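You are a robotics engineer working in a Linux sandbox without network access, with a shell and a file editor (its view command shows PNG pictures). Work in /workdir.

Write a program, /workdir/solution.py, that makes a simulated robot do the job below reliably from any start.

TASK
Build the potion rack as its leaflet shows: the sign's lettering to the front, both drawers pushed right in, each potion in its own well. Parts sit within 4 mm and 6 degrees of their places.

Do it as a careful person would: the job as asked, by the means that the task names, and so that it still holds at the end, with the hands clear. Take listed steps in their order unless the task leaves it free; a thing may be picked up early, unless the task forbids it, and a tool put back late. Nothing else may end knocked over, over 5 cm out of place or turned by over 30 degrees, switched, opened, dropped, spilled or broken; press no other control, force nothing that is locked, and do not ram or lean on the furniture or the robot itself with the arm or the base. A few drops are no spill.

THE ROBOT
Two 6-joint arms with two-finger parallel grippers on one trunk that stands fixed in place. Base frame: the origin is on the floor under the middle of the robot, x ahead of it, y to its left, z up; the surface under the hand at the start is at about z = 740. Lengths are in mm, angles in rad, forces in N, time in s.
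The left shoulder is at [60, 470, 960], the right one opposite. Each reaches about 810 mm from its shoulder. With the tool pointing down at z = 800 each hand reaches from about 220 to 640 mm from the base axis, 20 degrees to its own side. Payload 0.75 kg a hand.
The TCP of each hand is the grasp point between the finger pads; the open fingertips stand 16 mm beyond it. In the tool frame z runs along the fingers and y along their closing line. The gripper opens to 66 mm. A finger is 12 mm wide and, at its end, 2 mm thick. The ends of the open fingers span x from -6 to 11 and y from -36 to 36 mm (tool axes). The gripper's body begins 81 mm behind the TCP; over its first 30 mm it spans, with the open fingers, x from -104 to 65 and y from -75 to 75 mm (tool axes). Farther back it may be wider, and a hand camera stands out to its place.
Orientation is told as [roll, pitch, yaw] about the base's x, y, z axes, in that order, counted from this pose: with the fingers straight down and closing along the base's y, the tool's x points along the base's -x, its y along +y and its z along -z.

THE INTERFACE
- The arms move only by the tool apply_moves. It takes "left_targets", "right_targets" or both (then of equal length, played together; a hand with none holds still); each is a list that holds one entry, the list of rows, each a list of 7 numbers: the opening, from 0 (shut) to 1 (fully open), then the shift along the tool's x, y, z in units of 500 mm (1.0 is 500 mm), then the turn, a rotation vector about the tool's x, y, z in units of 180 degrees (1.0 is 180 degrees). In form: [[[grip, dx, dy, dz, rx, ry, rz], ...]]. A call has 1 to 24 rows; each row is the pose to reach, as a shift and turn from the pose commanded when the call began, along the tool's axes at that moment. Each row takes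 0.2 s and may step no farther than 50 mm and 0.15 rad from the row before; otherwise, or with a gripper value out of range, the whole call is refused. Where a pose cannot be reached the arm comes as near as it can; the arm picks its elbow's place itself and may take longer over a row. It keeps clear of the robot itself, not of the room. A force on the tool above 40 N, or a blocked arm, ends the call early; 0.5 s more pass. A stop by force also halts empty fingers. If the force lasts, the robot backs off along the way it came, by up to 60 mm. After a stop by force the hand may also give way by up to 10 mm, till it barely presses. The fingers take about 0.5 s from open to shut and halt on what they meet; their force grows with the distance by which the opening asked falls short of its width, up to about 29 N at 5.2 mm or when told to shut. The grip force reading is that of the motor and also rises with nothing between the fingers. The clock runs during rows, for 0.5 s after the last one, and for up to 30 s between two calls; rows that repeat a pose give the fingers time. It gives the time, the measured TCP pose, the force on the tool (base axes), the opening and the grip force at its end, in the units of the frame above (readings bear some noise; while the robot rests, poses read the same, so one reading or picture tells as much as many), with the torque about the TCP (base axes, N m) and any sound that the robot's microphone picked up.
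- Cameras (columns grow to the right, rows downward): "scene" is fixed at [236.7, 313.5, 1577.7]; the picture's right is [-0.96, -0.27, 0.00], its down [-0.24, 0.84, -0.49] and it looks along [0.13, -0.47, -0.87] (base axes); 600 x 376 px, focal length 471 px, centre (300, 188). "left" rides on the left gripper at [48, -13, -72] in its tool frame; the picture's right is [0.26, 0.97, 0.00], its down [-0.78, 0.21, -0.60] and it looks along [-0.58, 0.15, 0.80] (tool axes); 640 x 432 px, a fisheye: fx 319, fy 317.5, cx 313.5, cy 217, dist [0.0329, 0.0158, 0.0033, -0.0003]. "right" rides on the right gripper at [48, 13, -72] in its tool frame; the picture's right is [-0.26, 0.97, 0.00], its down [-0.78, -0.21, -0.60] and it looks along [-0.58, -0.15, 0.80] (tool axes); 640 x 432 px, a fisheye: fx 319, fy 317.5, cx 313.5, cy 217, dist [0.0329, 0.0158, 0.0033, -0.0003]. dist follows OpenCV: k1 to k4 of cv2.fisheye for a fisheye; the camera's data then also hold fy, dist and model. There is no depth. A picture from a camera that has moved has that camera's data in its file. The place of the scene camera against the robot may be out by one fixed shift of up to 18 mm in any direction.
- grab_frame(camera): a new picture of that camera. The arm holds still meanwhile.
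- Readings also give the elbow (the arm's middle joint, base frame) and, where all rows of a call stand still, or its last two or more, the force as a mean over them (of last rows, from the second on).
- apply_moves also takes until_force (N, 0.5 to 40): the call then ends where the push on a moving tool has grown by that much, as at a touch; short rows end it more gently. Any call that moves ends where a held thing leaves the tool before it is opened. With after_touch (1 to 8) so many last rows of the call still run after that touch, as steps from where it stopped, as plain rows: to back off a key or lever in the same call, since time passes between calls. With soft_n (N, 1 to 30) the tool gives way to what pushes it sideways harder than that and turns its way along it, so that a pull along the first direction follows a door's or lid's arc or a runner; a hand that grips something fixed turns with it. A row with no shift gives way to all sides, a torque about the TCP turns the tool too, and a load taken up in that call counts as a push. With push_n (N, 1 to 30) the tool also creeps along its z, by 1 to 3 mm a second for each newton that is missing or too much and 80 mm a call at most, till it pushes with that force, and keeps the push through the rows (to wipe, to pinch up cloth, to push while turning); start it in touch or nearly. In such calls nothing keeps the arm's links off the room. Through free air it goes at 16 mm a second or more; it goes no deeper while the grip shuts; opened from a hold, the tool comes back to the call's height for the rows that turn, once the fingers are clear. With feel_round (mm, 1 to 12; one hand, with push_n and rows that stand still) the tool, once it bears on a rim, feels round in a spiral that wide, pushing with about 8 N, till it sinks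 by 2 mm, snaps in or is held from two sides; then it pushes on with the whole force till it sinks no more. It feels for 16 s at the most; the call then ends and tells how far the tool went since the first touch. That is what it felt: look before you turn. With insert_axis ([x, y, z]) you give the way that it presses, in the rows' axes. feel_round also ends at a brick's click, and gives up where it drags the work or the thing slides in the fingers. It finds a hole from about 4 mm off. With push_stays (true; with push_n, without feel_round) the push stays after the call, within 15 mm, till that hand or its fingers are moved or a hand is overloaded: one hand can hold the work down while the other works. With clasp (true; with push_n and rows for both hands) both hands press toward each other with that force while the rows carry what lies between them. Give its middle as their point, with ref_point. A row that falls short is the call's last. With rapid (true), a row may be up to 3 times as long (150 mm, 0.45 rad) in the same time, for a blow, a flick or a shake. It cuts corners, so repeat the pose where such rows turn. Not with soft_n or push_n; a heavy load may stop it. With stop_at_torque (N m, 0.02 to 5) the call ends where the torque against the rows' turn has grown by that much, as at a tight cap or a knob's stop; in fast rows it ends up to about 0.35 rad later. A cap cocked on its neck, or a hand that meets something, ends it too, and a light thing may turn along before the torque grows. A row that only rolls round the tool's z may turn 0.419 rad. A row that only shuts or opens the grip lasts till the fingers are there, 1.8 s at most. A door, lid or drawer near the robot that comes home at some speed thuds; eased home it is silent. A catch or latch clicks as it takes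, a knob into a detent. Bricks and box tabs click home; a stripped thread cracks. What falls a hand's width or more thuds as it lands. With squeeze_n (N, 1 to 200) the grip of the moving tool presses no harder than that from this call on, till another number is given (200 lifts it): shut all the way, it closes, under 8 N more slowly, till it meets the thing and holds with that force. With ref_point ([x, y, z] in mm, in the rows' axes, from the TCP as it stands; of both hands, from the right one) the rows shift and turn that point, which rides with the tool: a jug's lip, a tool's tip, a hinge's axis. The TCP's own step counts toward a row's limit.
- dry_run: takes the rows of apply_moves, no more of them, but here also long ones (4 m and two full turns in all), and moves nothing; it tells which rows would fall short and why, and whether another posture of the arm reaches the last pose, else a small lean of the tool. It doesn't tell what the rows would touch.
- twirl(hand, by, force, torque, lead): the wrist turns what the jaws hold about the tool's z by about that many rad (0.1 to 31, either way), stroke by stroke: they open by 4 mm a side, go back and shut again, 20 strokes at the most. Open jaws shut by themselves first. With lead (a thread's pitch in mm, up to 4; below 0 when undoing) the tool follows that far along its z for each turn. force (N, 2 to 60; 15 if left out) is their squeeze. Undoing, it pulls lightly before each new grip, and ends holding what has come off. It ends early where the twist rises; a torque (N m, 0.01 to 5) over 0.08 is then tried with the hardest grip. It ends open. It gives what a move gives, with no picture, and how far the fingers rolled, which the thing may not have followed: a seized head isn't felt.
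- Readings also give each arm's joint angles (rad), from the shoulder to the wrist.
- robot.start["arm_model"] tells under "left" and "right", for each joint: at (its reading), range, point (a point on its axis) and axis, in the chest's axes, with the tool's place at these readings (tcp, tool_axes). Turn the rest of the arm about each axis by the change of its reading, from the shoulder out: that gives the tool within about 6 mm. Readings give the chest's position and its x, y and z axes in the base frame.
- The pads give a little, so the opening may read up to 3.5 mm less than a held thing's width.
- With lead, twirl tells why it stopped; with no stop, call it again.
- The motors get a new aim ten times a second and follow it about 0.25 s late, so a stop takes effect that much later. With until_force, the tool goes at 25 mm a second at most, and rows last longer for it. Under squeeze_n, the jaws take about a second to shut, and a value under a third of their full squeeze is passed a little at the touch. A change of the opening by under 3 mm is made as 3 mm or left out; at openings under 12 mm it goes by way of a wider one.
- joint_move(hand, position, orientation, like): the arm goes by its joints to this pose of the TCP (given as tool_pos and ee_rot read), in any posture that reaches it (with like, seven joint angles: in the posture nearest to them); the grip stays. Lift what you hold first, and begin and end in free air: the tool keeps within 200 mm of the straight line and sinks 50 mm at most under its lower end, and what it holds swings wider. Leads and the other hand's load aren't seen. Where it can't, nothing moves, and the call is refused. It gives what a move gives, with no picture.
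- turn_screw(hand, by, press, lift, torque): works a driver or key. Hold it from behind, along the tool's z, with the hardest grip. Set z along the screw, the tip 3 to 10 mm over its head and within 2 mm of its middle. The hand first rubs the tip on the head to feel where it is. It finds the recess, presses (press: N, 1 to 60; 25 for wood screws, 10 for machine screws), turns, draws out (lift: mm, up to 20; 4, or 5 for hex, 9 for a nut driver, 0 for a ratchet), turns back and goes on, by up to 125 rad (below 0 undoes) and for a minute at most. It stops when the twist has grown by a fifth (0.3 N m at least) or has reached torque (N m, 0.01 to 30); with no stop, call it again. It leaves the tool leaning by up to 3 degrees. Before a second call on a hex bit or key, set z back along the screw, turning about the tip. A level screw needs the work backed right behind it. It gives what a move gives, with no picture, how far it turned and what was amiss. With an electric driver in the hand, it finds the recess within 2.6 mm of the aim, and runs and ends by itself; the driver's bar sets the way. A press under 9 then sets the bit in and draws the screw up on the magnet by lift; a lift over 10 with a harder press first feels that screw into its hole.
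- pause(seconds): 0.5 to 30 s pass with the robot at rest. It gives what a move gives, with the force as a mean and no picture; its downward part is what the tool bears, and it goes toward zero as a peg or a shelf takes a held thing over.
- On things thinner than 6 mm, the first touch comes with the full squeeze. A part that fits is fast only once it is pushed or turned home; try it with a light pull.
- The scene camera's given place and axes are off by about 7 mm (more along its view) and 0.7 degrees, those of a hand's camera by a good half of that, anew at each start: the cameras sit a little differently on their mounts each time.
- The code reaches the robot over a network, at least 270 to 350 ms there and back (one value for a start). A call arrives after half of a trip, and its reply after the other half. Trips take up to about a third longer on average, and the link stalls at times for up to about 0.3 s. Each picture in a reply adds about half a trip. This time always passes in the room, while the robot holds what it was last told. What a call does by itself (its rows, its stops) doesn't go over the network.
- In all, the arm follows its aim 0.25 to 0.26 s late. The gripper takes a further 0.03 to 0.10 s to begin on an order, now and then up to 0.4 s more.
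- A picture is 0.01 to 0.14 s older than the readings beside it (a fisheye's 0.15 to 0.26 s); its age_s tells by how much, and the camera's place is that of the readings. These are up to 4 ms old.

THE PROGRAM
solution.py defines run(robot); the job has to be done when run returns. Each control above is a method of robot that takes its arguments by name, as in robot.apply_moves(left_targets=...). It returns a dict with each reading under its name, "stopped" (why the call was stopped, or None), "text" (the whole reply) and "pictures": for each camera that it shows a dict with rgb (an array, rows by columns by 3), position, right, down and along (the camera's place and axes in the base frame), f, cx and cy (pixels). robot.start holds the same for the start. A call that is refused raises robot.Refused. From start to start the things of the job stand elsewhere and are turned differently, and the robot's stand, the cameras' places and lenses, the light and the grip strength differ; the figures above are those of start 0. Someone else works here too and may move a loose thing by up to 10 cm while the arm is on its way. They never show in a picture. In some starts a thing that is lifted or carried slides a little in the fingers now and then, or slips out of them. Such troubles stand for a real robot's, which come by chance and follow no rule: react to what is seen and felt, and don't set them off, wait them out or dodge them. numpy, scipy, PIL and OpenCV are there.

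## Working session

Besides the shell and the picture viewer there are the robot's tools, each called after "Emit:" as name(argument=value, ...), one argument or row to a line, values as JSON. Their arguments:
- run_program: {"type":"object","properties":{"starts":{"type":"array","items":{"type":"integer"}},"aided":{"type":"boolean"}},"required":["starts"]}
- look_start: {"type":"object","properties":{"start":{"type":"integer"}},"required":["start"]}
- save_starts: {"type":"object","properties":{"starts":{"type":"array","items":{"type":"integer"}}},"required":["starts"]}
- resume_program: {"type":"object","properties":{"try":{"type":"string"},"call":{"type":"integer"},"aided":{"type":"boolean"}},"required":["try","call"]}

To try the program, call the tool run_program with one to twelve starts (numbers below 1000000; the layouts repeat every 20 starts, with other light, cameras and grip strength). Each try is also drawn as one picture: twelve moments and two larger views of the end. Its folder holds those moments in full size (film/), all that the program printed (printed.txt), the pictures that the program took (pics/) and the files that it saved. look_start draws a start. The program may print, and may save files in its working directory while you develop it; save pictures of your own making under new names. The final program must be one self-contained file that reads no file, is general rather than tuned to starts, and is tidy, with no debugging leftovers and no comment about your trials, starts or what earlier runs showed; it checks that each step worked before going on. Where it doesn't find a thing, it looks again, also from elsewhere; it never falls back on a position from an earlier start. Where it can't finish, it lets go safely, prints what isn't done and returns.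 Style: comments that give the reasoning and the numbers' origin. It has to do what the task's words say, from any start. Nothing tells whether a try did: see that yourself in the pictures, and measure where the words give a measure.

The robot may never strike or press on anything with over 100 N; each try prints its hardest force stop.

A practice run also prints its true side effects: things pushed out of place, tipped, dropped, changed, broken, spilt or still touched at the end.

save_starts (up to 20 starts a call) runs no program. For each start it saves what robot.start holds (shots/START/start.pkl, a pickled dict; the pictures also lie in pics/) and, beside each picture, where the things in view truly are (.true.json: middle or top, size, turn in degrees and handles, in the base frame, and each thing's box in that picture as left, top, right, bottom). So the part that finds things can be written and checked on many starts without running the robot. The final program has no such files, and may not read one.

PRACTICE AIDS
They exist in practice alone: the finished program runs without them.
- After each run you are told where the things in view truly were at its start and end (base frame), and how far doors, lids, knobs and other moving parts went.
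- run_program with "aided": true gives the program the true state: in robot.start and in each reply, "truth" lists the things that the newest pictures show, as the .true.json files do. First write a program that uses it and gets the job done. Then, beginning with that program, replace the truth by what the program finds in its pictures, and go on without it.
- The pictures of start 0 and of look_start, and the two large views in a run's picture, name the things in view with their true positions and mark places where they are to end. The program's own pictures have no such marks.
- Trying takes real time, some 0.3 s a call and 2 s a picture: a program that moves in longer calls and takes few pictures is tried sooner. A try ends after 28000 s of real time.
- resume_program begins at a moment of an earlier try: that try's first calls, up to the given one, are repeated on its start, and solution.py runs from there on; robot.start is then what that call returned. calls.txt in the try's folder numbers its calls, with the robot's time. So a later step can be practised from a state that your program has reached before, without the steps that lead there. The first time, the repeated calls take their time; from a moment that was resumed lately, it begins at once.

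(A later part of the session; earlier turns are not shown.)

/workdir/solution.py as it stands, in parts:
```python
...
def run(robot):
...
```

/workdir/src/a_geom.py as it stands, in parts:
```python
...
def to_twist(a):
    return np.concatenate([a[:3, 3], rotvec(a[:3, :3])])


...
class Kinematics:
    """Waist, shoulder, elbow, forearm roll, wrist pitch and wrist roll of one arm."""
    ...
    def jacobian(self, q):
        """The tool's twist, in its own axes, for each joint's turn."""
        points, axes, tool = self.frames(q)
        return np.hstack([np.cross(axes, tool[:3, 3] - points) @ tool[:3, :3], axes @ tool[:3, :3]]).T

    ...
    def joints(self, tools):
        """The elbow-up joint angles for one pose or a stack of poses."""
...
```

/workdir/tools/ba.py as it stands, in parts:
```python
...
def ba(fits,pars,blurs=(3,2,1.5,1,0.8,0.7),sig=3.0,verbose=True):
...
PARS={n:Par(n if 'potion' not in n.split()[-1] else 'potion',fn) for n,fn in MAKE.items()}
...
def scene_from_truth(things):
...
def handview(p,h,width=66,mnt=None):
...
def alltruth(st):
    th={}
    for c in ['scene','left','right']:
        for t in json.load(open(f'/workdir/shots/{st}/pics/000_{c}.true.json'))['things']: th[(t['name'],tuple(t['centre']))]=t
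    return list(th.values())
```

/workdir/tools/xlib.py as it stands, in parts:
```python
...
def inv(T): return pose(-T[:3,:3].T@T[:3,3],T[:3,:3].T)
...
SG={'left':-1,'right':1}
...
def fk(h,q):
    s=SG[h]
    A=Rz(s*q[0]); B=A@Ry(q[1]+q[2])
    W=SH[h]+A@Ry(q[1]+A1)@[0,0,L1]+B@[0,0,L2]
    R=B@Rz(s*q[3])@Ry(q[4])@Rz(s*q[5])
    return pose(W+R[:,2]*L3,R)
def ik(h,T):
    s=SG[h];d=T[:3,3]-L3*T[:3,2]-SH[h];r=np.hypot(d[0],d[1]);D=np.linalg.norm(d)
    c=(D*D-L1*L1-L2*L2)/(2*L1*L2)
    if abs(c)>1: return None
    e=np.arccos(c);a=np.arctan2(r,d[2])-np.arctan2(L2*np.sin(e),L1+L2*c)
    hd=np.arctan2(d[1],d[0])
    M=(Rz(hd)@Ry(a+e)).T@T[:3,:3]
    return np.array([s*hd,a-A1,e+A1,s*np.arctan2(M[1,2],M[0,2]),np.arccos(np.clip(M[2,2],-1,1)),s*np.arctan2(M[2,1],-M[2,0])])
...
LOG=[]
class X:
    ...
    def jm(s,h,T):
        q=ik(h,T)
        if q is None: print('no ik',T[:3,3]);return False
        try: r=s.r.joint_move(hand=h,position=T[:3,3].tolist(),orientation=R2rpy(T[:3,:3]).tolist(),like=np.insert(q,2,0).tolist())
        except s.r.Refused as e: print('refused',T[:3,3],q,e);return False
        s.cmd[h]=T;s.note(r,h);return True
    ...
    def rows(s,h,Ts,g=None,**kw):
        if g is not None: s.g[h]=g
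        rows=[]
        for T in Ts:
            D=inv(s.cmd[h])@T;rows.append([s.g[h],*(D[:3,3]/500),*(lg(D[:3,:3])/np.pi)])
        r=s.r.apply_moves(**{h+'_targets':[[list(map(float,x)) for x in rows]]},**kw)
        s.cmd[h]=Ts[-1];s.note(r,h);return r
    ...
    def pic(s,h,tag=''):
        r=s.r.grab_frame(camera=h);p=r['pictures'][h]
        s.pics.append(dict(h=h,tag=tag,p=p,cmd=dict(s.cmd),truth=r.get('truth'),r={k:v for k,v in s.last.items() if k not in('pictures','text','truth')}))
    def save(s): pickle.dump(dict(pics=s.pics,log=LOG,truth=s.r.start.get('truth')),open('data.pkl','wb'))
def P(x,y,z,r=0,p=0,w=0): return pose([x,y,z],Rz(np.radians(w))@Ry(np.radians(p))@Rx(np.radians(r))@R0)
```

View /workdir/tmp/a.png

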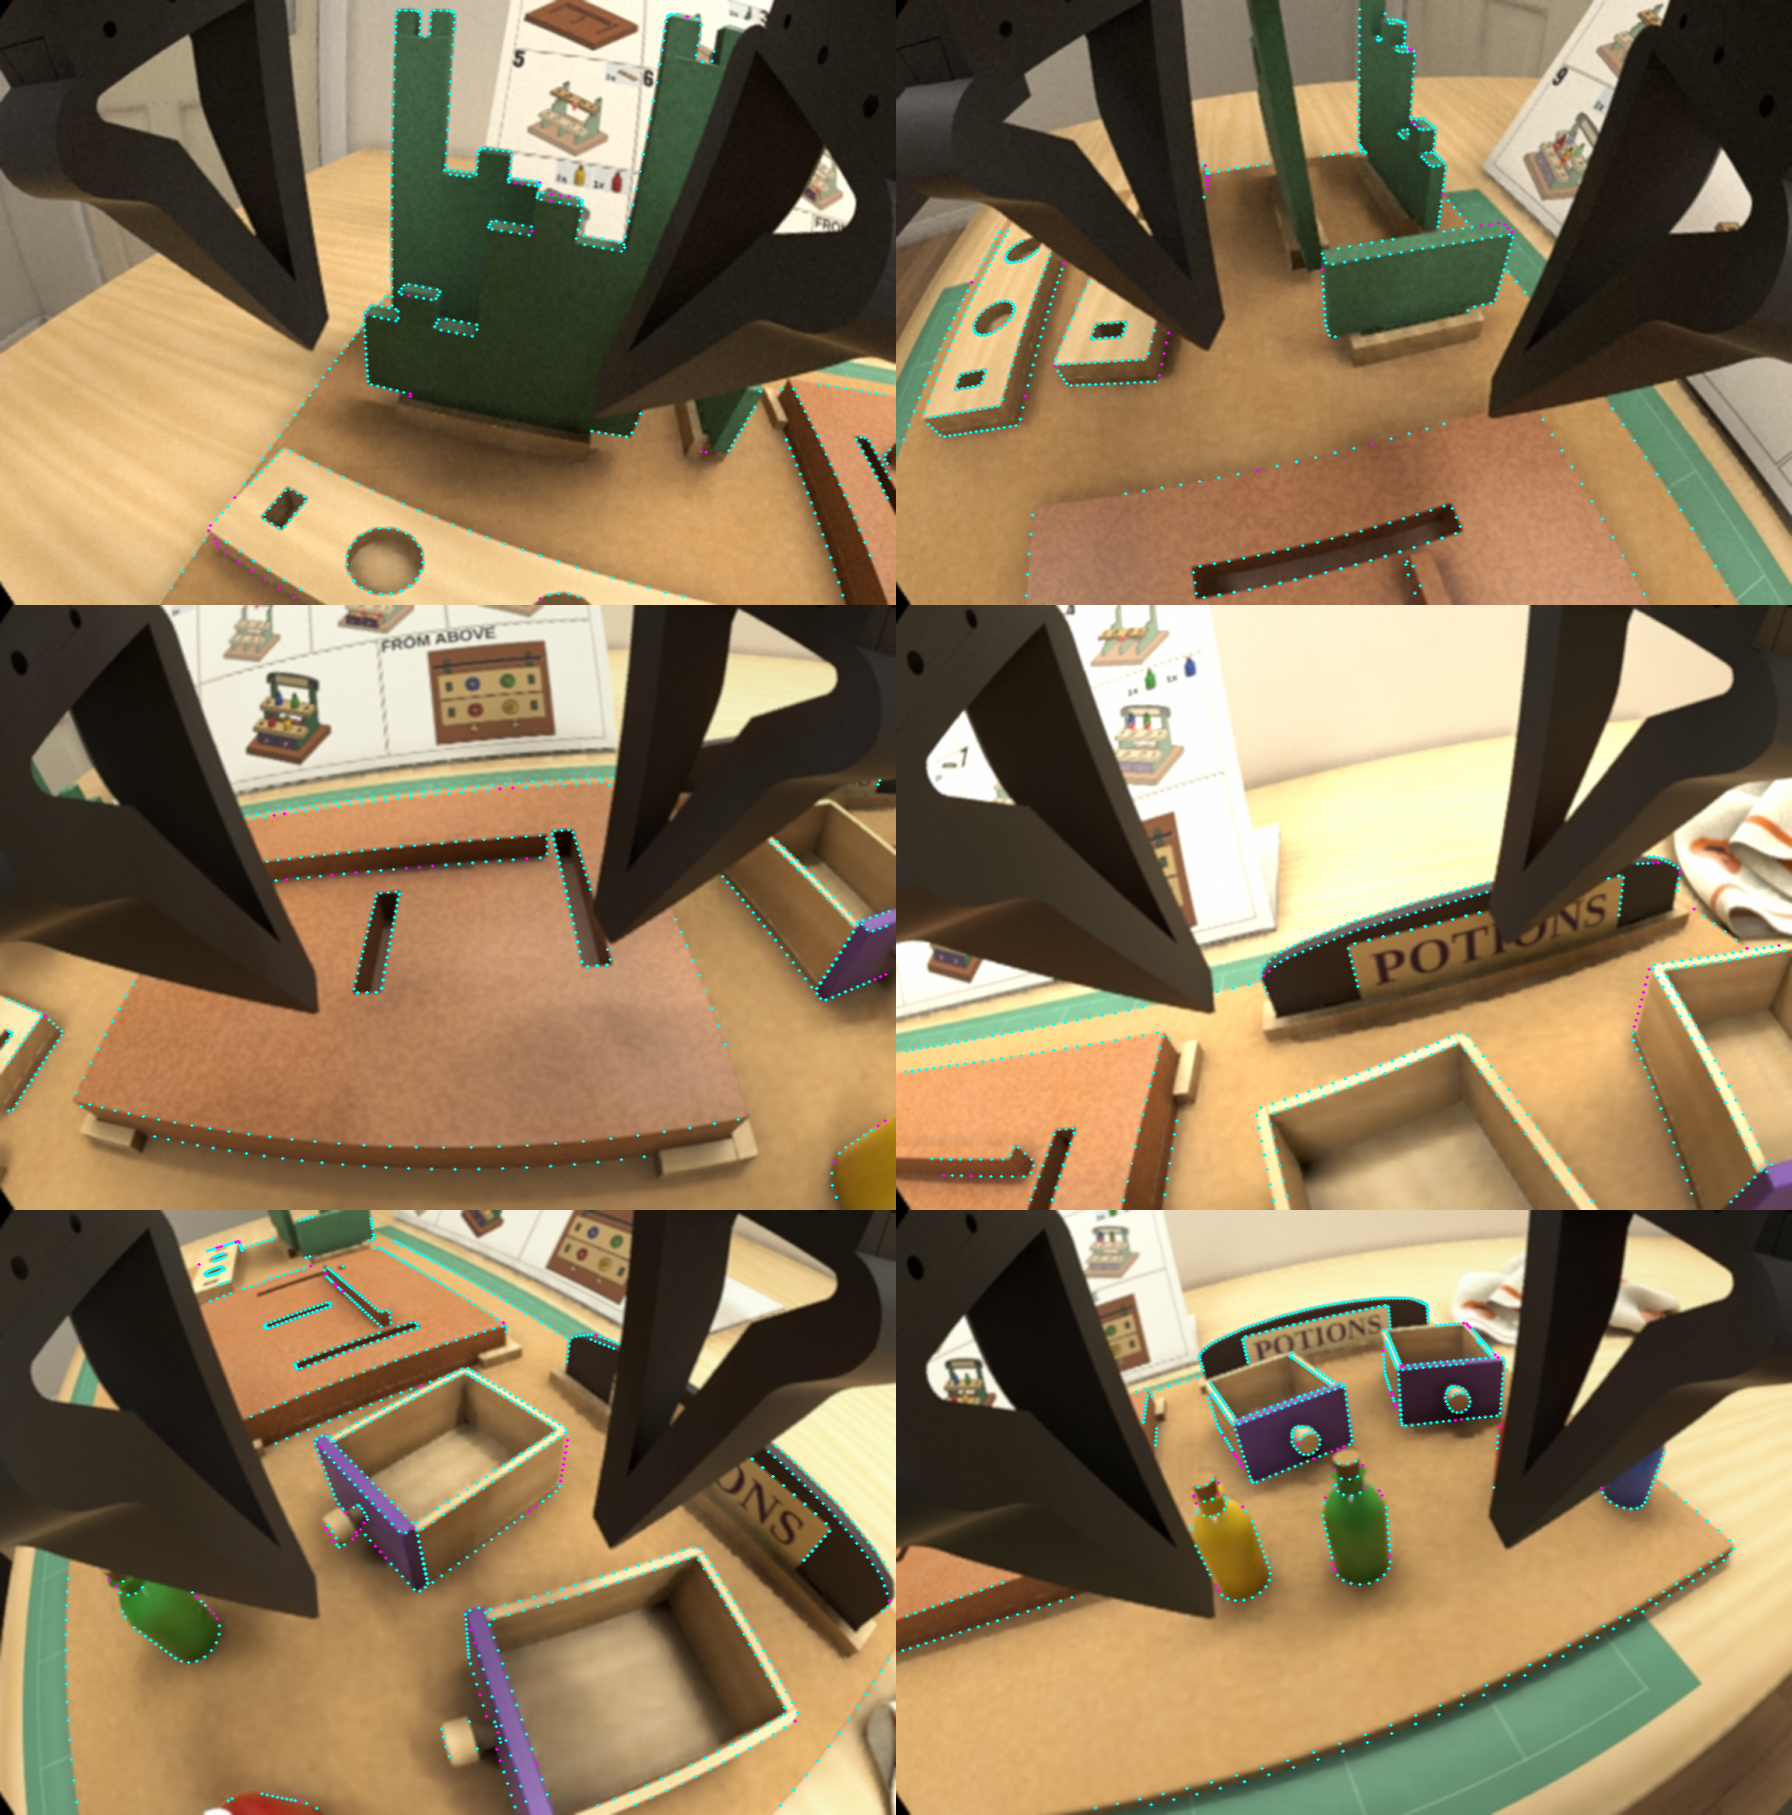

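```bash
cd /workdir; python3 - <<'E'
s=open('src/b_shapes.py').read()
def sub(a,b):
    global s
    assert a in s,a
    s=s.replace(a,b)
sub("slot0=-30.4, slot1=42.4, mid0=-34.4, mid1=10.4","slot0=-30.4, slot1=40.4, mid0=-35.4, mid1=9.4")
sub("rib0=24.0, rib1=30.0, rib_y=60.0","rib0=23.0, rib1=28.0, rib_y=58.0")
sub("tab0=-36.0, tab1=36.0, foot=16.0, low=51.0, high=92.0, step=-13.0, post=32.0, peg0=-35.0, peg1=8.0","tab0=-36.0, tab1=34.0, foot=14.0, low=50.0, high=92.0, step=-12.0, post=32.0, peg0=-35.0, peg1=9.0")
sub("tab1=22.0, foot=16.0","tab1=22.0, foot=14.0")
sub("end=24.0, z1=31.0, z2=36.5","end=27.0, z1=32.5, z2=37.2")
sub("back=42.5, half=26.0, wall=3.0, rim=30.0, front0=-28.5, front1=-23.5, front_y=28.5","back=42.0, half=28.2, wall=3.0, rim=31.0, front0=-30.0, front1=-25.0, front_y=28.2")
sub("knob=-42.5, neck=-35.5, knob_r=6.0, neck_r=3.5, knob_z=17.0","knob=-43.0, neck=-36.0, knob_r=6.0, neck_r=3.3, knob_z=18.0")
sub("thick=6.0","thick=8.0")
open('src/b_shapes.py','w').write(s)
s=open('src/c_vision.py').read()
sub("""        self.rgb = cv2.GaussianBlur(np.asarray(picture["rgb"], np.float32), (0, 0), 0.6)""","""        # The lens blurs light, not grey values: edges are only unbiased with the gamma undone.
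        self.light = cv2.GaussianBlur(np.asarray(picture["rgb"], np.float32) ** GAMMA, (0, 0), 0.6)
        self.rgb = self.light ** (1 / GAMMA)""")
sub("""    def sample(self, pixels):
        grid = np.asarray(pixels, np.float32).reshape(-1, pixels.shape[-2], 2)
        colours = cv2.remap(self.rgb, grid""","""    def sample(self, pixels):
        grid = np.asarray(pixels, np.float32).reshape(-1, pixels.shape[-2], 2)
        colours = cv2.remap(self.light, grid""")
sub("tone = tones(colours) -","tone = tones(colours ** (1 / GAMMA)) -")
sub("TONES = tones(","import os; GAMMA = float(os.environ.get('G', 2.2))\nTONES = tones(")
open('src/c_vision.py','w').write(s)
E
cat > tmp/t.py <<'E'
from ba import *
import xlib
fits=[]
for st in range(0,20,3):
  d=pickle.load(open(f'shots/{st}/start.pkl','rb'))
  for h in SG:
    hand,cam,fs,v=handview(d['pictures'][h],h);B=scene_from_truth(alltruth(st))
    f=Fit([v],B+fs,B).run();fits.append(f)
D=pickle.load(open('runs/004_start11/data.pkl','rb'));ps=D['pics'];n0=len(fits);idx=[];rec={'left':[],'right':[]}
d=pickle.load(open(f'shots/11/start.pkl','rb'))
mn={h:handview(d['pictures'][h],h)[1].local for h in SG}
for i,p in enumerate(ps):
    if i<5 : continue
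    hand,cam,fs,v=handview(p['p'],p['h'],mnt=mn[p['h']]);B=scene_from_truth(alltruth(11));T0=hand.local.copy()
    M=[b for b in B if not(i>=11 and b.name=='stepped side' and b.local[0,3]<500)]
    f=Fit([v],B+fs,M).run();fits.append(f);idx.append(i);rec[p['h']].append((i,T0,hand,f))
ba(fits,list(PARS.values()))
for h in SG:
    K=Kinematics(d['arm_model'][h],d['chest position']);A=[];b=[]
    for i,T0,hand,f in rec[h]:
        W=np.diag([1,1,1,100,100,100.]);A.append(W@K.jacobian(K.joints(T0)));b.append(W@to_twist(inv(T0)@hand.local))
    x=np.linalg.lstsq(np.vstack(A),np.concatenate(b),rcond=None)[0];print(h,x/DEG)
    for a,bb,r in zip(A,b,rec[h]): print(r[0],(bb-a@x)*[1,1,1,.57,.57,.57],'dq',np.linalg.solve(a,bb)/DEG,'q',K.joints(r[1]))
E
G=2.2 ./py tmp/t.py; G=1.5 ./py tmp/t.py | head -8
```

```text
rms 0.26530337420763644 27674
stepped side tab0=-36.99(0.45), tab1=34.94(0.42), foot=14.09(0.19), low=50.25(0.13), high=92.37(0.10), step=-12.07(0.09), post=31.86(0.08), peg0=-34.92(0.09), peg1=8.96(0.09), peg=14.22(0.10), peg_h=12.17(0.08), fork=43.86(0.10), fork_w=6.64(0.14), fork_z=152.72(0.18), plate=7.72(0.07)
drawer divider tab0=-21.69(1.29), tab1=22.94(0.61), foot=14.18(0.29), top=49.04(0.20), plate=7.86(0.15)
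bottle tread hole_y=66.08(0.04), hole_l=15.04(0.09), hole_w=9.25(0.07), well_y=28.01(0.03), well_r=11.88(0.02)
herb drawer back=41.77(0.14), half=28.15(0.04), wall=2.80(0.04), rim=31.16(0.10), front0=-29.72(0.12), front1=-25.14(0.12), front_y=28.15(0.07), front_z=33.96(0.12), knob=-42.59(0.16), neck=-36.01(0.19), knob_r=5.59(0.12), neck_r=2.87(0.17), knob_z=18.31(0.19), floor=3.19(0.65)
potions sign end=27.39(0.26), z1=32.91(0.16), z2=37.47(0.14), z3=39.47(0.16), label_y=54.98(0.11), label0=6.00(3.00), label1=31.91(0.13)
potion rack plinth top=20.06(0.06), side_y=66.03(0.04), width=8.94(0.04), slot0=-30.56(0.08), slot1=40.49(0.12), mid0=-35.55(0.11), mid1=9.40(0.16), rib0=22.62(0.06), rib1=27.87(0.17), rib_y=57.92(0.11)
potion 
board thick=8.33(0.21), x0=-173.87(0.11), x1=124.15(0.12), y0=-329.03(0.18), y1=330.03(0.11)
left [-0.63  0.04 -0.25  1.01  0.78 -1.43]
5 [ 0.16 -0.01 -0.09  0.   -0.39  0.02] dq [-0.52 -0.2   0.11  0.77  0.33 -1.27] q [0.6  0.37 1.5  0.   1.28 0.61]
6 [ 0.41  0.18  0.01  0.04 -0.36  0.07] dq [-0.49 -0.15  0.16  0.63  0.39 -1.16] q [ 0.83  0.53  1.38 -0.24  1.12  1.09]
7 [ 0.05  0.44  0.1  -0.01 -0.26  0.02] dq [-0.58 -0.03 -0.03  0.47  0.57 -0.92] q [ 0.79  0.29  2.02 -0.53  0.62  1.19]
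8 [-0.28  0.99  0.29  0.04 -0.3  -0.01] dq [-0.68 -0.06  0.07  0.39  0.4  -0.89] q [ 0.81  0.42  1.96 -0.46  0.59  1.18]
9 [-0.37  0.79  0.14 -0.11 -0.19 -0.03] dq [-0.64 -0.03 -0.11  0.79  0.61 -1.33] q [0.7  0.46 1.8  0.19 1.09 0.6 ]
10 [-0.26 -0.03 -0.1  -0.22 -0.29  0.03] dq [-0.51 -0.03 -0.23  0.73  0.63 -1.33] q [0.57 0.7  1.4  0.27 1.5  0.49]
11 [ 0.22  0.4   0.15  0.05 -0.25  0.04] dq [-0.51 -0.01 -0.09  0.76  0.72 -1.31] q [ 0.87  0.98  0.79 -0.16  1.46  1.94]
12 [-0.66  0.05  0.09 -0.11 -0.46 -0.08] dq [-0.73 -0.06 -0.05  1.48  0.43 -1.68] q [ 0.23  0.36  1.63  0.18  1.09 -1.24]
13 [-1.11  0.46  0.1   0.   -0.35 -0.05] dq [-0.66  0.11 -0.36  1.47  0.79 -1.71] q [ 0.18  0.47  1.77  0.44  0.84 -1.5 ]
right [-0.97 -1.79  2.02  4.82 -2.91  0.59]
14 [-0.52  0.71 -1.72  0.3  -0.48 -0.44] dq [-1.07 -2.27  2.56  5.49 -3.22 -0.43] q [ 0.64  0.07  1.98  0.91  0.81 -1.49]
15 [ 1.01  0.6  -3.01  0.47 -0.59 -0.41] dq [-1.32 -2.6   2.96  5.4  -3.45 -0.45] q [ 0.64  0.    1.75  0.72  1.03 -1.19]
16 [-1.02  0.74 -1.75  0.32 -0.48 -0.44] dq [-1.02 -2.28  2.49  5.44 -3.22 -0.31] q [ 0.63  0.07  1.97  0.91  0.81 -1.49]
17 [ 1.08  0.33 -3.08  0.41 -0.59 -0.4 ] dq [-1.37 -2.54  2.9   5.44 -3.35 -0.5 ] q [ 0.64  0.    1.75  0.72  1.03 -1.19]
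18 [-0.74  0.89 -1.84  0.33 -0.51 -0.45] dq [-1.05 -2.32  2.59  5.52 -3.25 -0.42] q [ 0.63  0.07  1.97  0.91  0.81 -1.49]
19 [ 0.77  0.46 -3.11  0.42 -0.55 -0.38] dq [-1.32 -2.54  2.83  5.34 -3.33 -0.35] q [ 0.64  0.    1.75  0.72  1.03 -1.19]
20 [ 3.43 -3.8   4.3  -0.39 -0.81  0.6 ] dq [-0.79 -5.93 10.64  4.4  -8.18  0.45] q [0.84 1.05 0.59 0.2  1.69 0.84]
21 [ 2.68  3.37  3.6   0.14 -0.5   0.68] dq [-0.82 -3.84  6.46  4.94 -5.8   1.66] q [ 0.84  1.02  0.76 -0.1   1.65 -0.38]
22 [ 0.79  2.07  0.19 -0.05 -0.76  0.29] dq [-0.57 -1.97  2.59  4.07 -3.85  1.81] q [ 0.94  0.66  1.47 -0.19  0.85  0.7 ]
23 [-0.73 -0.95  1.1   0.02 -0.8   0.23] dq [-0.95 -1.91  2.59  3.92 -3.95  1.56] q [ 0.56  0.42  1.81 -0.21  0.74  0.7 ]
24 [ 0.05 -0.1   1.02  0.04 -0.82  0.18] dq [-0.83 -1.8   2.59  3.05 -3.91  2.56] q [ 0.66  0.47  1.82 -0.42  0.51  0.82]
25 [-1.27 -2.44  3.2  -0.1  -0.61  0.2 ] dq [-1.17 -2.06  3.09  4.61 -4.28  0.51] q [0.47 0.59 1.48 0.16 1.4  0.42]
26 [ 0.46 -0.84  1.97  0.37 -0.33  0.1 ] dq [-1.1  -1.77  2.47  4.82 -3.88  0.56] q [ 0.54  0.43  1.84  0.    0.91 -0.85]
27 [ 0.41  5.96 -1.08 -0.3  -0.73  0.24] dq [-0.02 -1.48  1.46  3.81 -2.94  2.5 ] q [ 1.01  0.22  2.21 -0.38  0.63  1.3 ]
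rms 0.273177875343015 27487
stepped side tab0=-36.80(0.48), tab1=34.96(0.38), foot=14.15(0.18), low=50.10(0.13), high=92.28(0.10), step=-11.92(0.09), post=32.11(0.08), peg0=-34.90(0.09), peg1=9.08(0.08), peg=14.10(0.10), peg_h=12.13(0.08), fork=43.99(0.10), fork_w=6.79(0.14), fork_z=152.70(0.18), plate=7.72(0.07)
drawer divider tab0=-21.83(1.25), tab1=22.54(0.62), foot=14.25(0.29), top=48.73(0.21), plate=7.84(0.15)
bottle tread hole_y=66.05(0.04), hole_l=14.78(0.09), hole_w=8.98(0.07), well_y=27.99(0.03), well_r=11.80(0.02)
herb drawer back=41.83(0.14), half=28.17(0.04), wall=2.88(0.04), rim=31.10(0.09), front0=-29.69(0.12), front1=-25.07(0.12), front_y=28.06(0.07), front_z=33.87(0.12), knob=-42.62(0.16), neck=-35.89(0.20), knob_r=5.71(0.12), neck_r=3.04(0.16), knob_z=18.22(0.18), floor=3.52(0.64)
potions sign end=27.20(0.26), z1=32.77(0.16), z2=37.35(0.14), z3=39.32(0.16), label_y=55.16(0.11), label0=6.00(3.00), label1=32.09(0.13)
potion rack plinth top=20.04(0.06), side_y=66.02(0.04), width=8.67(0.05), slot0=-30.41(0.08), slot1=40.33(0.12), mid0=-35.41(0.11), mid1=9.25(0.16), rib0=22.60(0.06), rib1=27.85(0.17), rib_y=57.85(0.11)
potion 
```

```bash
cd /workdir; sed -i "s/^import os; GAMMA.*/GAMMA = 1.5  # with this exponent, tabs and their slots measure the same from both sides/" src/c_vision.py
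cat tools/xlib.py > solution.py; cat >> solution.py <<'E'
def run(robot):
    x=X(robot)
    px,py,_=[t for t in robot.start['truth'] if t['name']=='potion rack plinth'][0]['centre']
    h='right' if py<0 else 'left'; o='left' if py<0 else 'right'
    x.jm(o,P(300,-SG[o]*330,1030))
    T=P(px-45,py,860,0,-5,0);x.jm(h,T);x.rows(h,[T]*2);x.pic(h,'0')
    q0=ik(h,T)
    for j,a in ((0,.006),(1,.014),(2,.012),(3,.02),(4,.015),(5,.02)):
        for k in (1,2,3,2,1,0,-1,-2,-3,-2,-1,0):
            if j>2 and k%2 and abs(k)!=3: continue
            q=q0.copy();q[j]+=a*k;x.rows(h,[fk(h,q)]*2);x.pic(h,str(j))
    x.save()
E
```

```text
(no output)
```

Emit:
run_program(
  starts=[11,5],
  aided=true,
)

```text
start 11: the program ran to its end; ended at 114 s after 124 calls; force stops 0; side effects: none; picture: runs/005_start11/film.png
truly, at the start (base frame, mm): stepped side middle [518.0, 226.0, 831.0], turned 0.0 degrees; bottle tread middle [376.0, 207.0, 756.0], turned 81.0 degrees; herb drawer middle [422.0, -201.0, 766.0], turned -80.0 degrees; stepped side middle [458.0, 214.0, 831.0], turned -180.0 degrees; bottle tread middle [300.0, 195.0, 756.0], turned -90.0 degrees; herb drawer middle [422.0, -298.0, 766.0], turned -105.0 degrees; drawer divider middle [488.0, 118.0, 773.0], turned -90.0 degrees; potions sign middle [521.0, -252.0, 769.0], turned -90.0 degrees; red potion middle [330.0, -289.0, 774.0], turned -102.0 degrees; yellow potion middle [328.0, -165.0, 774.0], turned -90.0 degrees; blue potion middle [303.0, -333.0, 774.0], turned -90.0 degrees; green potion middle [317.0, -210.0, 774.0], turned 57.0 degrees; potion rack plinth middle [428.0, -30.0, 764.0], turned -90.0 degrees; potion rack board middle [403.0, -30.0, 750.0], turned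 -90.0 degrees; potion rack leaflet middle [700.0, 52.0, 873.0], turned -90.0 degrees
truly, at the end (base frame, mm): stepped side middle [518.0, 226.0, 831.0], turned 0.0 degrees; bottle tread middle [376.0, 207.0, 756.0], turned 81.0 degrees; herb drawer middle [422.0, -201.0, 766.0], turned -80.0 degrees; stepped side middle [458.0, 214.0, 831.0], turned -180.0 degrees; bottle tread middle [300.0, 195.0, 756.0], turned -90.0 degrees; herb drawer middle [422.0, -298.0, 766.0], turned -105.0 degrees; drawer divider middle [488.0, 118.0, 773.0], turned -90.0 degrees; potions sign middle [521.0, -252.0, 769.0], turned -90.0 degrees; red potion middle [330.0, -289.0, 774.0], turned -102.0 degrees; yellow potion middle [328.0, -165.0, 774.0], turned -90.0 degrees; blue potion middle [303.0, -333.0, 774.0], turned -90.0 degrees; green potion middle [317.0, -210.0, 774.0], turned 57.0 degrees; potion rack plinth middle [428.0, -30.0, 764.0], turned -90.0 degrees; potion rack board middle [403.0, -30.0, 750.0], turned -90.0 degrees; potion rack leaflet middle [700.0, 52.0, 873.0], turned -90.0 degrees

start 5: the program ran to its end; ended at 108 s after 124 calls; force stops 0; side effects: none; picture: runs/005_start5/film.png
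truly, at the start (base frame, mm): stepped side middle [568.0, 276.0, 831.0], turned 0.0 degrees; bottle tread middle [450.0, 245.0, 756.0], turned -94.0 degrees; herb drawer middle [472.0, -151.0, 766.0], turned -80.0 degrees; stepped side middle [508.0, 264.0, 831.0], turned -180.0 degrees; bottle tread middle [324.0, 213.0, 756.0], turned -71.0 degrees; herb drawer middle [472.0, -248.0, 766.0], turned -105.0 degrees; drawer divider middle [538.0, 168.0, 773.0], turned -90.0 degrees; potions sign middle [571.0, -202.0, 769.0], turned -90.0 degrees; red potion middle [378.0, -227.0, 774.0], turned -90.0 degrees; yellow potion middle [378.0, -115.0, 774.0], turned -90.0 degrees; blue potion middle [353.0, -283.0, 774.0], turned -90.0 degrees; green potion middle [353.0, -171.0, 774.0], turned -90.0 degrees; potion rack plinth middle [478.0, 20.0, 764.0], turned -90.0 degrees; potion rack board middle [453.0, 20.0, 750.0], turned -90.0 degrees
truly, at the end (base frame, mm): stepped side middle [568.0, 276.0, 831.0], turned 0.0 degrees; bottle tread middle [450.0, 245.0, 756.0], turned -94.0 degrees; herb drawer middle [472.0, -151.0, 766.0], turned -80.0 degrees; stepped side middle [508.0, 264.0, 831.0], turned -180.0 degrees; bottle tread middle [324.0, 213.0, 756.0], turned -71.0 degrees; herb drawer middle [472.0, -248.0, 766.0], turned -105.0 degrees; drawer divider middle [538.0, 168.0, 773.0], turned -90.0 degrees; potions sign middle [571.0, -202.0, 769.0], turned -90.0 degrees; red potion middle [378.0, -227.0, 774.0], turned -90.0 degrees; yellow potion middle [378.0, -115.0, 774.0], turned -90.0 degrees; blue potion middle [353.0, -283.0, 774.0], turned -90.0 degrees; green potion middle [353.0, -171.0, 774.0], turned -90.0 degrees; potion rack plinth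 middle [478.0, 20.0, 764.0], turned -90.0 degrees; potion rack board middle [453.0, 20.0, 750.0], turned -90.0 degrees; potion rack leaflet middle [769.0, 35.0, 873.0], turned -75.0 degrees; tea towel middle [598.0, -453.0, 760.0], its own corners [[591.0, -586.0, 741.0], [657.0, -471.0, 742.0], [541.0, -348.0, 741.0], [570.0, -538.0, 759.0]], 23% lying open
```

```bash
cd /workdir; cat > tmp/t.py <<'E'
from ba import *
import xlib
np.set_printoptions(precision=1)
for st in (11,5):
    d=pickle.load(open(f'shots/{st}/start.pkl','rb'));D=pickle.load(open(f'runs/005_start{st}/data.pkl','rb'))
    h=D['pics'][0]['h'];mn=handview(d['pictures'][h],h)[1].local;K=Kinematics(d['arm_model'][h],d['chest position']);first=None
    for p in D['pics']:
        hand,cam,fs,v=handview(p['p'],h,mnt=mn);B=scene_from_truth(D['truth']);T0=hand.local.copy()
        for b in B:b.doubt=None
        f=Fit([v],B+fs,B).run();qc=K.joints(p['cmd'][h]);qr=K.joints(T0);qt=K.joints(hand.local)
        if first is None: first=qc,qr,qt,T0,hand.local.copy();print(st,h,qc,(qt-qr)*1e3)
        j=int(p['tag'])
        print(j,'cmd %.0f'%((qc-first[0])[j]*1e3),'err %.0f'%((qc-qr)[j]*1e3),'hid',np.round((qt-qr-first[2]+first[1])*1e3).astype(int),(hand.local-T0-first[4]+first[3])[:3,3])
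E
./py tmp/t.py | sed 's/  */ /g' > tmp/o.txt; head -59 tmp/o.txt > tmp/o1; tail -59 tmp/o.txt > tmp/o2; paste tmp/o1 tmp/o2
```

```text
11 right [ 1. 0.7 1.1 -0.1 1.2 1. ] [ -9.1 -44.7 66.4 73.3 -82.8 26.9]	0 cmd 12 err 2 hid [ 0 -1 3 0 -1 0] [-0.2 0.2 0.1]
0 cmd 0 err -1 hid [0 0 0 0 0 0] [0. 0. 0.]	0 cmd 18 err 2 hid [ 0 0 -1 0 1 1] [-0.2 -0.1 0.3]
0 cmd 6 err 4 hid [0 0 0 0 0 0] [ 0.1 -0.1 -0.1]	0 cmd 12 err -3 hid [ 0 -1 1 0 0 0] [-0. 0.2 0.3]
0 cmd 12 err 6 hid [ 0 -1 2 0 -1 0] [-0.2 -0.3 -0. ]	0 cmd 6 err -2 hid [ 0 -1 1 0 0 0] [0.1 0.1 0.2]
0 cmd 18 err 6 hid [ 0 1 -2 1 1 -1] [-0.1 0.3 -0. ]	0 cmd 0 err -1 hid [ 0 -1 2 -1 -1 0] [0.1 0.2 0.2]
0 cmd 12 err 1 hid [ 0 0 0 1 0 -1] [-0.2 0.1 -0.1]	0 cmd -6 err -2 hid [ 0 -2 3 0 -2 0] [-0. 0.1 0. ]
0 cmd 6 err -3 hid [0 0 0 0 0 0] [-0.1 -0.1 -0.1]	0 cmd -12 err -2 hid [ 0 -1 2 0 -1 0] [0. 0.1 0.3]
0 cmd 0 err -2 hid [ 0 0 -1 0 0 -1] [-0. 0. -0.2]	0 cmd -18 err -2 hid [ 0 -1 1 0 0 0] [0.2 0.1 0.3]
0 cmd -6 err -1 hid [ 0 -1 2 0 0 0] [-0.1 -0.2 -0.2]	0 cmd -12 err 1 hid [ 0 -1 1 0 0 0] [0.2 0. 0.3]
0 cmd -12 err -0 hid [0 0 1 0 0 0] [-0.1 -0. -0.3]	0 cmd -6 err 2 hid [ 0 -1 2 0 -1 0] [0.1 0.1 0.3]
0 cmd -18 err 1 hid [ 0 -1 1 0 0 0] [-0.1 -0.1 -0.1]	0 cmd 0 err 3 hid [0 0 0 0 1 0] [ 0. -0.1 0.3]
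0 cmd -12 err 8 hid [ 0 -1 1 0 1 0] [-0.1 -0. -0. ]	1 cmd 14 err -3 hid [ 0 0 -1 0 0 0] [ 0.3 -0.1 0.2]
0 cmd -6 err 3 hid [-1 0 0 0 0 0] [ 0.2 -0.2 -0. ]	1 cmd 28 err -5 hid [ 0 -2 4 0 -2 0] [-0.1 -0.1 0.3]
0 cmd 0 err 6 hid [0 0 1 0 0 0] [-0. -0.1 -0.3]	1 cmd 42 err -4 hid [ 0 -2 3 1 -2 0] [-0.2 -0.2 0.1]
1 cmd 14 err -4 hid [ 0 0 2 0 -1 0] [-0.2 -0.1 -0.3]	1 cmd 28 err -18 hid [ 0 -2 3 1 -2 0] [-0.1 -0.1 -0.1]
1 cmd 28 err -4 hid [ 0 0 1 1 -1 -1] [-0. -0. -0.5]	1 cmd 14 err -33 hid [ 0 -2 4 0 -2 0] [-0. 0.1 -0.1]
1 cmd 42 err -8 hid [ 0 0 2 1 -2 -2] [-0. 0.1 -0.8]	1 cmd 0 err -45 hid [ 0 -1 1 0 -1 -1] [ 0.2 -0.1 0.2]
1 cmd 28 err -22 hid [ 0 0 2 1 -2 -1] [-0.1 0. -0.6]	1 cmd -14 err -47 hid [ 0 -1 0 0 -1 -1] [ 0.3 -0.2 0.3]
1 cmd 14 err -36 hid [ 0 0 1 1 -1 -1] [-0. 0.1 -0.5]	1 cmd -28 err -54 hid [-1 -1 1 0 0 0] [0.3 0.3 0.3]
1 cmd 0 err -50 hid [-1 -1 2 1 -1 -1] [ 0.2 -0.3 -0.5]	1 cmd -42 err -59 hid [ 0 -2 4 0 -1 0] [-0. 0.3 0.3]
1 cmd -14 err -48 hid [-1 0 1 1 -1 -1] [ 0.1 -0.2 -0.4]	1 cmd -28 err -41 hid [-1 0 -3 0 2 0] [ 0.4 -0. 0.7]
1 cmd -28 err -49 hid [-1 -1 1 0 0 -1] [ 0.2 -0.3 0. ]	1 cmd -14 err -27 hid [ 0 -1 0 0 1 0] [0.2 0.1 0.5]
1 cmd -42 err -42 hid [0 0 0 0 1 0] [ 0.2 -0.3 0.1]	1 cmd 0 err -15 hid [ 0 -3 4 0 -2 1] [-0.2 0.2 0.2]
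1 cmd -28 err -27 hid [ 0 0 0 -1 0 0] [ 0.1 -0.2 -0.1]	2 cmd 12 err 9 hid [ 0 -1 1 0 0 0] [ 0.2 -0. 0.4]
1 cmd -14 err -13 hid [ 0 0 -1 0 1 0] [-0.1 -0.1 0.2]	2 cmd 24 err 2 hid [ 0 1 -2 0 1 0] [ 0. -0.3 0.1]
1 cmd 0 err 1 hid [ 0 0 -1 0 2 0] [-0.1 0. 0.1]	2 cmd 36 err 3 hid [ 0 1 -2 0 1 0] [-0.1 -0.2 0.1]
2 cmd 12 err -5 hid [0 0 0 0 0 0] [-0.1 -0. -0.3]	2 cmd 24 err 5 hid [ 0 -1 2 0 -1 0] [-0.1 0. -0.1]
2 cmd 24 err -6 hid [ 0 1 -1 0 1 0] [-0. -0.1 -0.2]	2 cmd 12 err -7 hid [ 0 -1 0 0 0 0] [0.1 0.1 0. ]
2 cmd 36 err -5 hid [ 0 2 -2 1 2 0] [-0.3 0.2 -0.6]	2 cmd -0 err -2 hid [ 0 -3 5 -1 -2 0] [-0.2 0.3 0.3]
2 cmd 24 err -11 hid [ 0 1 -1 1 0 0] [-0.1 -0.1 -0.7]	2 cmd -12 err -12 hid [ 0 -2 4 0 -1 1] [-0.1 0.2 0.3]
2 cmd 12 err -9 hid [0 1 0 0 1 0] [-0.1 -0. -0.5]	2 cmd -24 err -12 hid [ 0 -2 4 0 -1 0] [-0. 0.2 0.4]
2 cmd -0 err -16 hid [0 0 0 0 1 0] [-0.2 -0.1 -0.3]	2 cmd -36 err -4 hid [ 0 -4 7 -1 -3 1] [0.2 0.4 0.4]
2 cmd -12 err -11 hid [0 0 0 0 1 1] [-0.1 -0.1 0. ]	2 cmd -24 err 0 hid [ 0 -3 5 0 -2 0] [0.1 0.2 0.6]
2 cmd -24 err -20 hid [-1 -1 3 0 -1 -1] [ 0.2 -0.5 -0.1]	2 cmd -12 err -0 hid [ 0 -2 3 -1 -1 1] [-0.1 -0.1 0.4]
2 cmd -36 err -25 hid [ 0 -2 4 0 -1 0] [-0.1 -0.6 0.1]	2 cmd -0 err -1 hid [ 0 0 -1 0 1 0] [ 0.2 -0. 0.4]
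2 cmd -24 err -14 hid [ 0 -1 2 -1 -1 0] [ 0.1 -0.3 0.2]	3 cmd 40 err -2 hid [ 0 1 -3 -1 2 -2] [ 0.6 -0. 0.7]
2 cmd -12 err -4 hid [ 0 -1 2 0 -1 -1] [ 0.2 -0.2 0. ]	3 cmd 60 err 2 hid [ 0 0 -2 0 2 -2] [ 0.2 -0.1 0.7]
2 cmd -0 err -2 hid [ 0 -1 1 0 0 -1] [-0. -0.2 -0. ]	3 cmd 40 err -2 hid [ 0 0 0 0 -1 -2] [ 0.4 -0.3 0.5]
3 cmd 40 err 4 hid [ 0 0 0 1 -1 -2] [0.3 0.2 0.2]	3 cmd 0 err -2 hid [ 0 1 -2 0 1 0] [ 0.1 -0.2 0.2]
3 cmd 60 err 3 hid [-1 -1 2 1 -2 -3] [0.5 0. 0.6]	3 cmd -40 err -1 hid [ 0 -1 2 0 -1 2] [-0.1 0.2 -0.2]
3 cmd 40 err -5 hid [-1 -1 2 1 -2 -3] [ 0.5 -0. 0.4]	3 cmd -60 err -5 hid [ 0 -2 3 0 -1 3] [-0.3 0.1 -0.2]
3 cmd -0 err -1 hid [0 0 0 0 0 0] [-0. -0.1 -0.2]	3 cmd -40 err 2 hid [ 0 -1 1 0 0 2] [-0.1 0.1 -0. ]
3 cmd -40 err -6 hid [0 1 0 0 1 1] [-0.2 -0.2 -0.9]	3 cmd 0 err 4 hid [-1 -1 1 0 -1 0] [0.2 0.2 0. ]
3 cmd -60 err -7 hid [ 0 1 -1 -1 2 2] [-0.4 -0.3 -1. ]	4 cmd 30 err 0 hid [ 0 -1 1 0 -1 0] [ 0.1 -0.1 -0.2]
3 cmd -40 err 0 hid [ 0 1 -1 -1 1 2] [-0.3 -0.2 -1. ]	4 cmd 45 err 1 hid [ 0 -2 2 1 -1 0] [-0.1 0.1 -0.2]
3 cmd -0 err 3 hid [0 0 2 0 0 0] [-0. -0.4 -0.4]	4 cmd 30 err -8 hid [ 0 -2 2 0 0 0] [-0.1 0.1 -0.1]
4 cmd 30 err 8 hid [ 0 1 -2 0 1 0] [-0. 0.2 -0.5]	4 cmd 0 err -8 hid [ 0 -2 3 0 0 0] [-0.3 0.3 0.2]
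4 cmd 45 err 9 hid [ 0 1 -2 1 2 -1] [-0.2 0.2 -0.6]	4 cmd -30 err -14 hid [ 0 -1 3 0 -1 1] [0.1 0.3 0.3]
4 cmd 30 err -3 hid [-1 1 0 1 0 -1] [-0.1 -0. -1. ]	4 cmd -45 err -6 hid [ 0 -1 1 -1 0 0] [0.1 0.1 0.7]
4 cmd 0 err 3 hid [ 0 1 -1 0 1 0] [ 0.1 0.1 -0.2]	4 cmd -30 err -10 hid [ 0 -1 1 0 0 1] [ 0.1 -0. 0.5]
4 cmd -30 err -3 hid [0 0 1 0 0 0] [ 0.2 -0.3 0.1]	4 cmd 0 err 2 hid [ 0 -2 3 0 -1 1] [-0. 0. 0.2]
4 cmd -45 err 0 hid [0 0 1 0 0 0] [ 0.1 -0.3 0.4]	5 cmd 40 err -2 hid [ 0 -1 1 0 0 0] [-0. -0. 0.3]
4 cmd -30 err 15 hid [-1 0 1 0 0 -1] [ 0.5 -0.6 0.3]	5 cmd 60 err 6 hid [ 0 -1 2 0 -1 0] [0. 0.1 0. ]
4 cmd 0 err 13 hid [ 0 1 -1 0 1 -1] [ 0.2 -0. -0.1]	5 cmd 40 err -11 hid [ 0 -1 1 0 0 0] [0. 0. 0.3]
5 cmd 40 err 10 hid [0 0 0 1 0 0] [-0. -0.1 -0.1]	5 cmd -0 err -2 hid [ 0 -3 5 0 -2 2] [-0.2 0.3 -0. ]
5 cmd 60 err 2 hid [0 0 1 0 0 0] [-0.1 -0.2 -0.4]	5 cmd -40 err -4 hid [ 0 -2 4 0 -2 0] [-0.1 0.1 0.2]
5 cmd 40 err 0 hid [ 0 1 -1 0 1 0] [ 0.1 -0.1 -0.2]	5 cmd -60 err -13 hid [ 0 -2 3 0 -2 0] [-0.1 0.1 0.3]
5 cmd 0 err -5 hid [0 0 0 0 1 0] [-0.2 -0. -0.2]	5 cmd -40 err -0 hid [ 0 -2 3 0 -1 1] [-0.1 0.1 0.3]
5 cmd -40 err -2 hid [0 0 0 1 0 0] [ 0. -0.1 -0.2]	5 cmd -0 err 3 hid [-1 -2 3 0 -1 0] [0.1 0.4 0.3]
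```

```bash
cd /workdir; cat tools/xlib.py > solution.py; cat >> solution.py <<'E'
def run(robot):
    x=X(robot)
    px,py,_=[t for t in robot.start['truth'] if t['name']=='potion rack plinth'][0]['centre']
    h='right' if py<0 else 'left'; o='left' if py<0 else 'right'
    x.jm(o,P(300,-SG[o]*330,1030))
    T=P(px-45,py,860,0,-5,0);x.jm(h,T);x.rows(h,[T]*2)
    q=ik(h,T)
    for js,a in (((0,2),(.001,.002)),((3,4,5),(.002,.002,.002)),((1,),(.004,))):
        LOG.append(js)
        for k in [1]*22+[-1]*22:
            q=q.copy();q[list(js)]+=np.array(a)*k;x.rows(h,[fk(h,q)]*2)
    LOG.append((0,1,2))
    for k in range(6): x.rows(h,[fk(h,q)]*2)
    x.save()
E
```

```text
(no output)
```

Emit:
run_program(
  starts=[11],
  aided=true,
)

```text
start 11: the program ran to its end; ended at 181 s after 141 calls; force stops 0; side effects: none; picture: runs/006_start11/film.png
truly, at the start (base frame, mm): stepped side middle [518.0, 226.0, 831.0], turned 0.0 degrees; bottle tread middle [376.0, 207.0, 756.0], turned 81.0 degrees; herb drawer middle [422.0, -201.0, 766.0], turned -80.0 degrees; stepped side middle [458.0, 214.0, 831.0], turned -180.0 degrees; bottle tread middle [300.0, 195.0, 756.0], turned -90.0 degrees; herb drawer middle [422.0, -298.0, 766.0], turned -105.0 degrees; drawer divider middle [488.0, 118.0, 773.0], turned -90.0 degrees; potions sign middle [521.0, -252.0, 769.0], turned -90.0 degrees; red potion middle [330.0, -289.0, 774.0], turned -102.0 degrees; yellow potion middle [328.0, -165.0, 774.0], turned -90.0 degrees; blue potion middle [303.0, -333.0, 774.0], turned -90.0 degrees; green potion middle [317.0, -210.0, 774.0], turned 57.0 degrees; potion rack plinth middle [428.0, -30.0, 764.0], turned -90.0 degrees; potion rack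 board middle [403.0, -30.0, 750.0], turned -90.0 degrees; potion rack leaflet middle [700.0, 52.0, 873.0], turned -90.0 degrees
truly, at the end (base frame, mm): stepped side middle [518.0, 226.0, 831.0], turned 0.0 degrees; bottle tread middle [376.0, 207.0, 756.0], turned 81.0 degrees; herb drawer middle [422.0, -201.0, 766.0], turned -80.0 degrees; stepped side middle [458.0, 214.0, 831.0], turned -180.0 degrees; bottle tread middle [300.0, 195.0, 756.0], turned -90.0 degrees; herb drawer middle [422.0, -298.0, 766.0], turned -105.0 degrees; drawer divider middle [488.0, 118.0, 773.0], turned -90.0 degrees; potions sign middle [521.0, -252.0, 769.0], turned -90.0 degrees; red potion middle [330.0, -289.0, 774.0], turned -102.0 degrees; yellow potion middle [328.0, -165.0, 774.0], turned -90.0 degrees; blue potion middle [303.0, -333.0, 774.0], turned -90.0 degrees; green potion middle [317.0, -210.0, 774.0], turned 57.0 degrees; potion rack plinth middle [428.0, -30.0, 764.0], turned -90.0 degrees; potion rack board middle [403.0, -30.0, 750.0], turned -90.0 degrees; potion rack leaflet middle [700.0, 52.0, 873.0], turned -90.0 degrees
```

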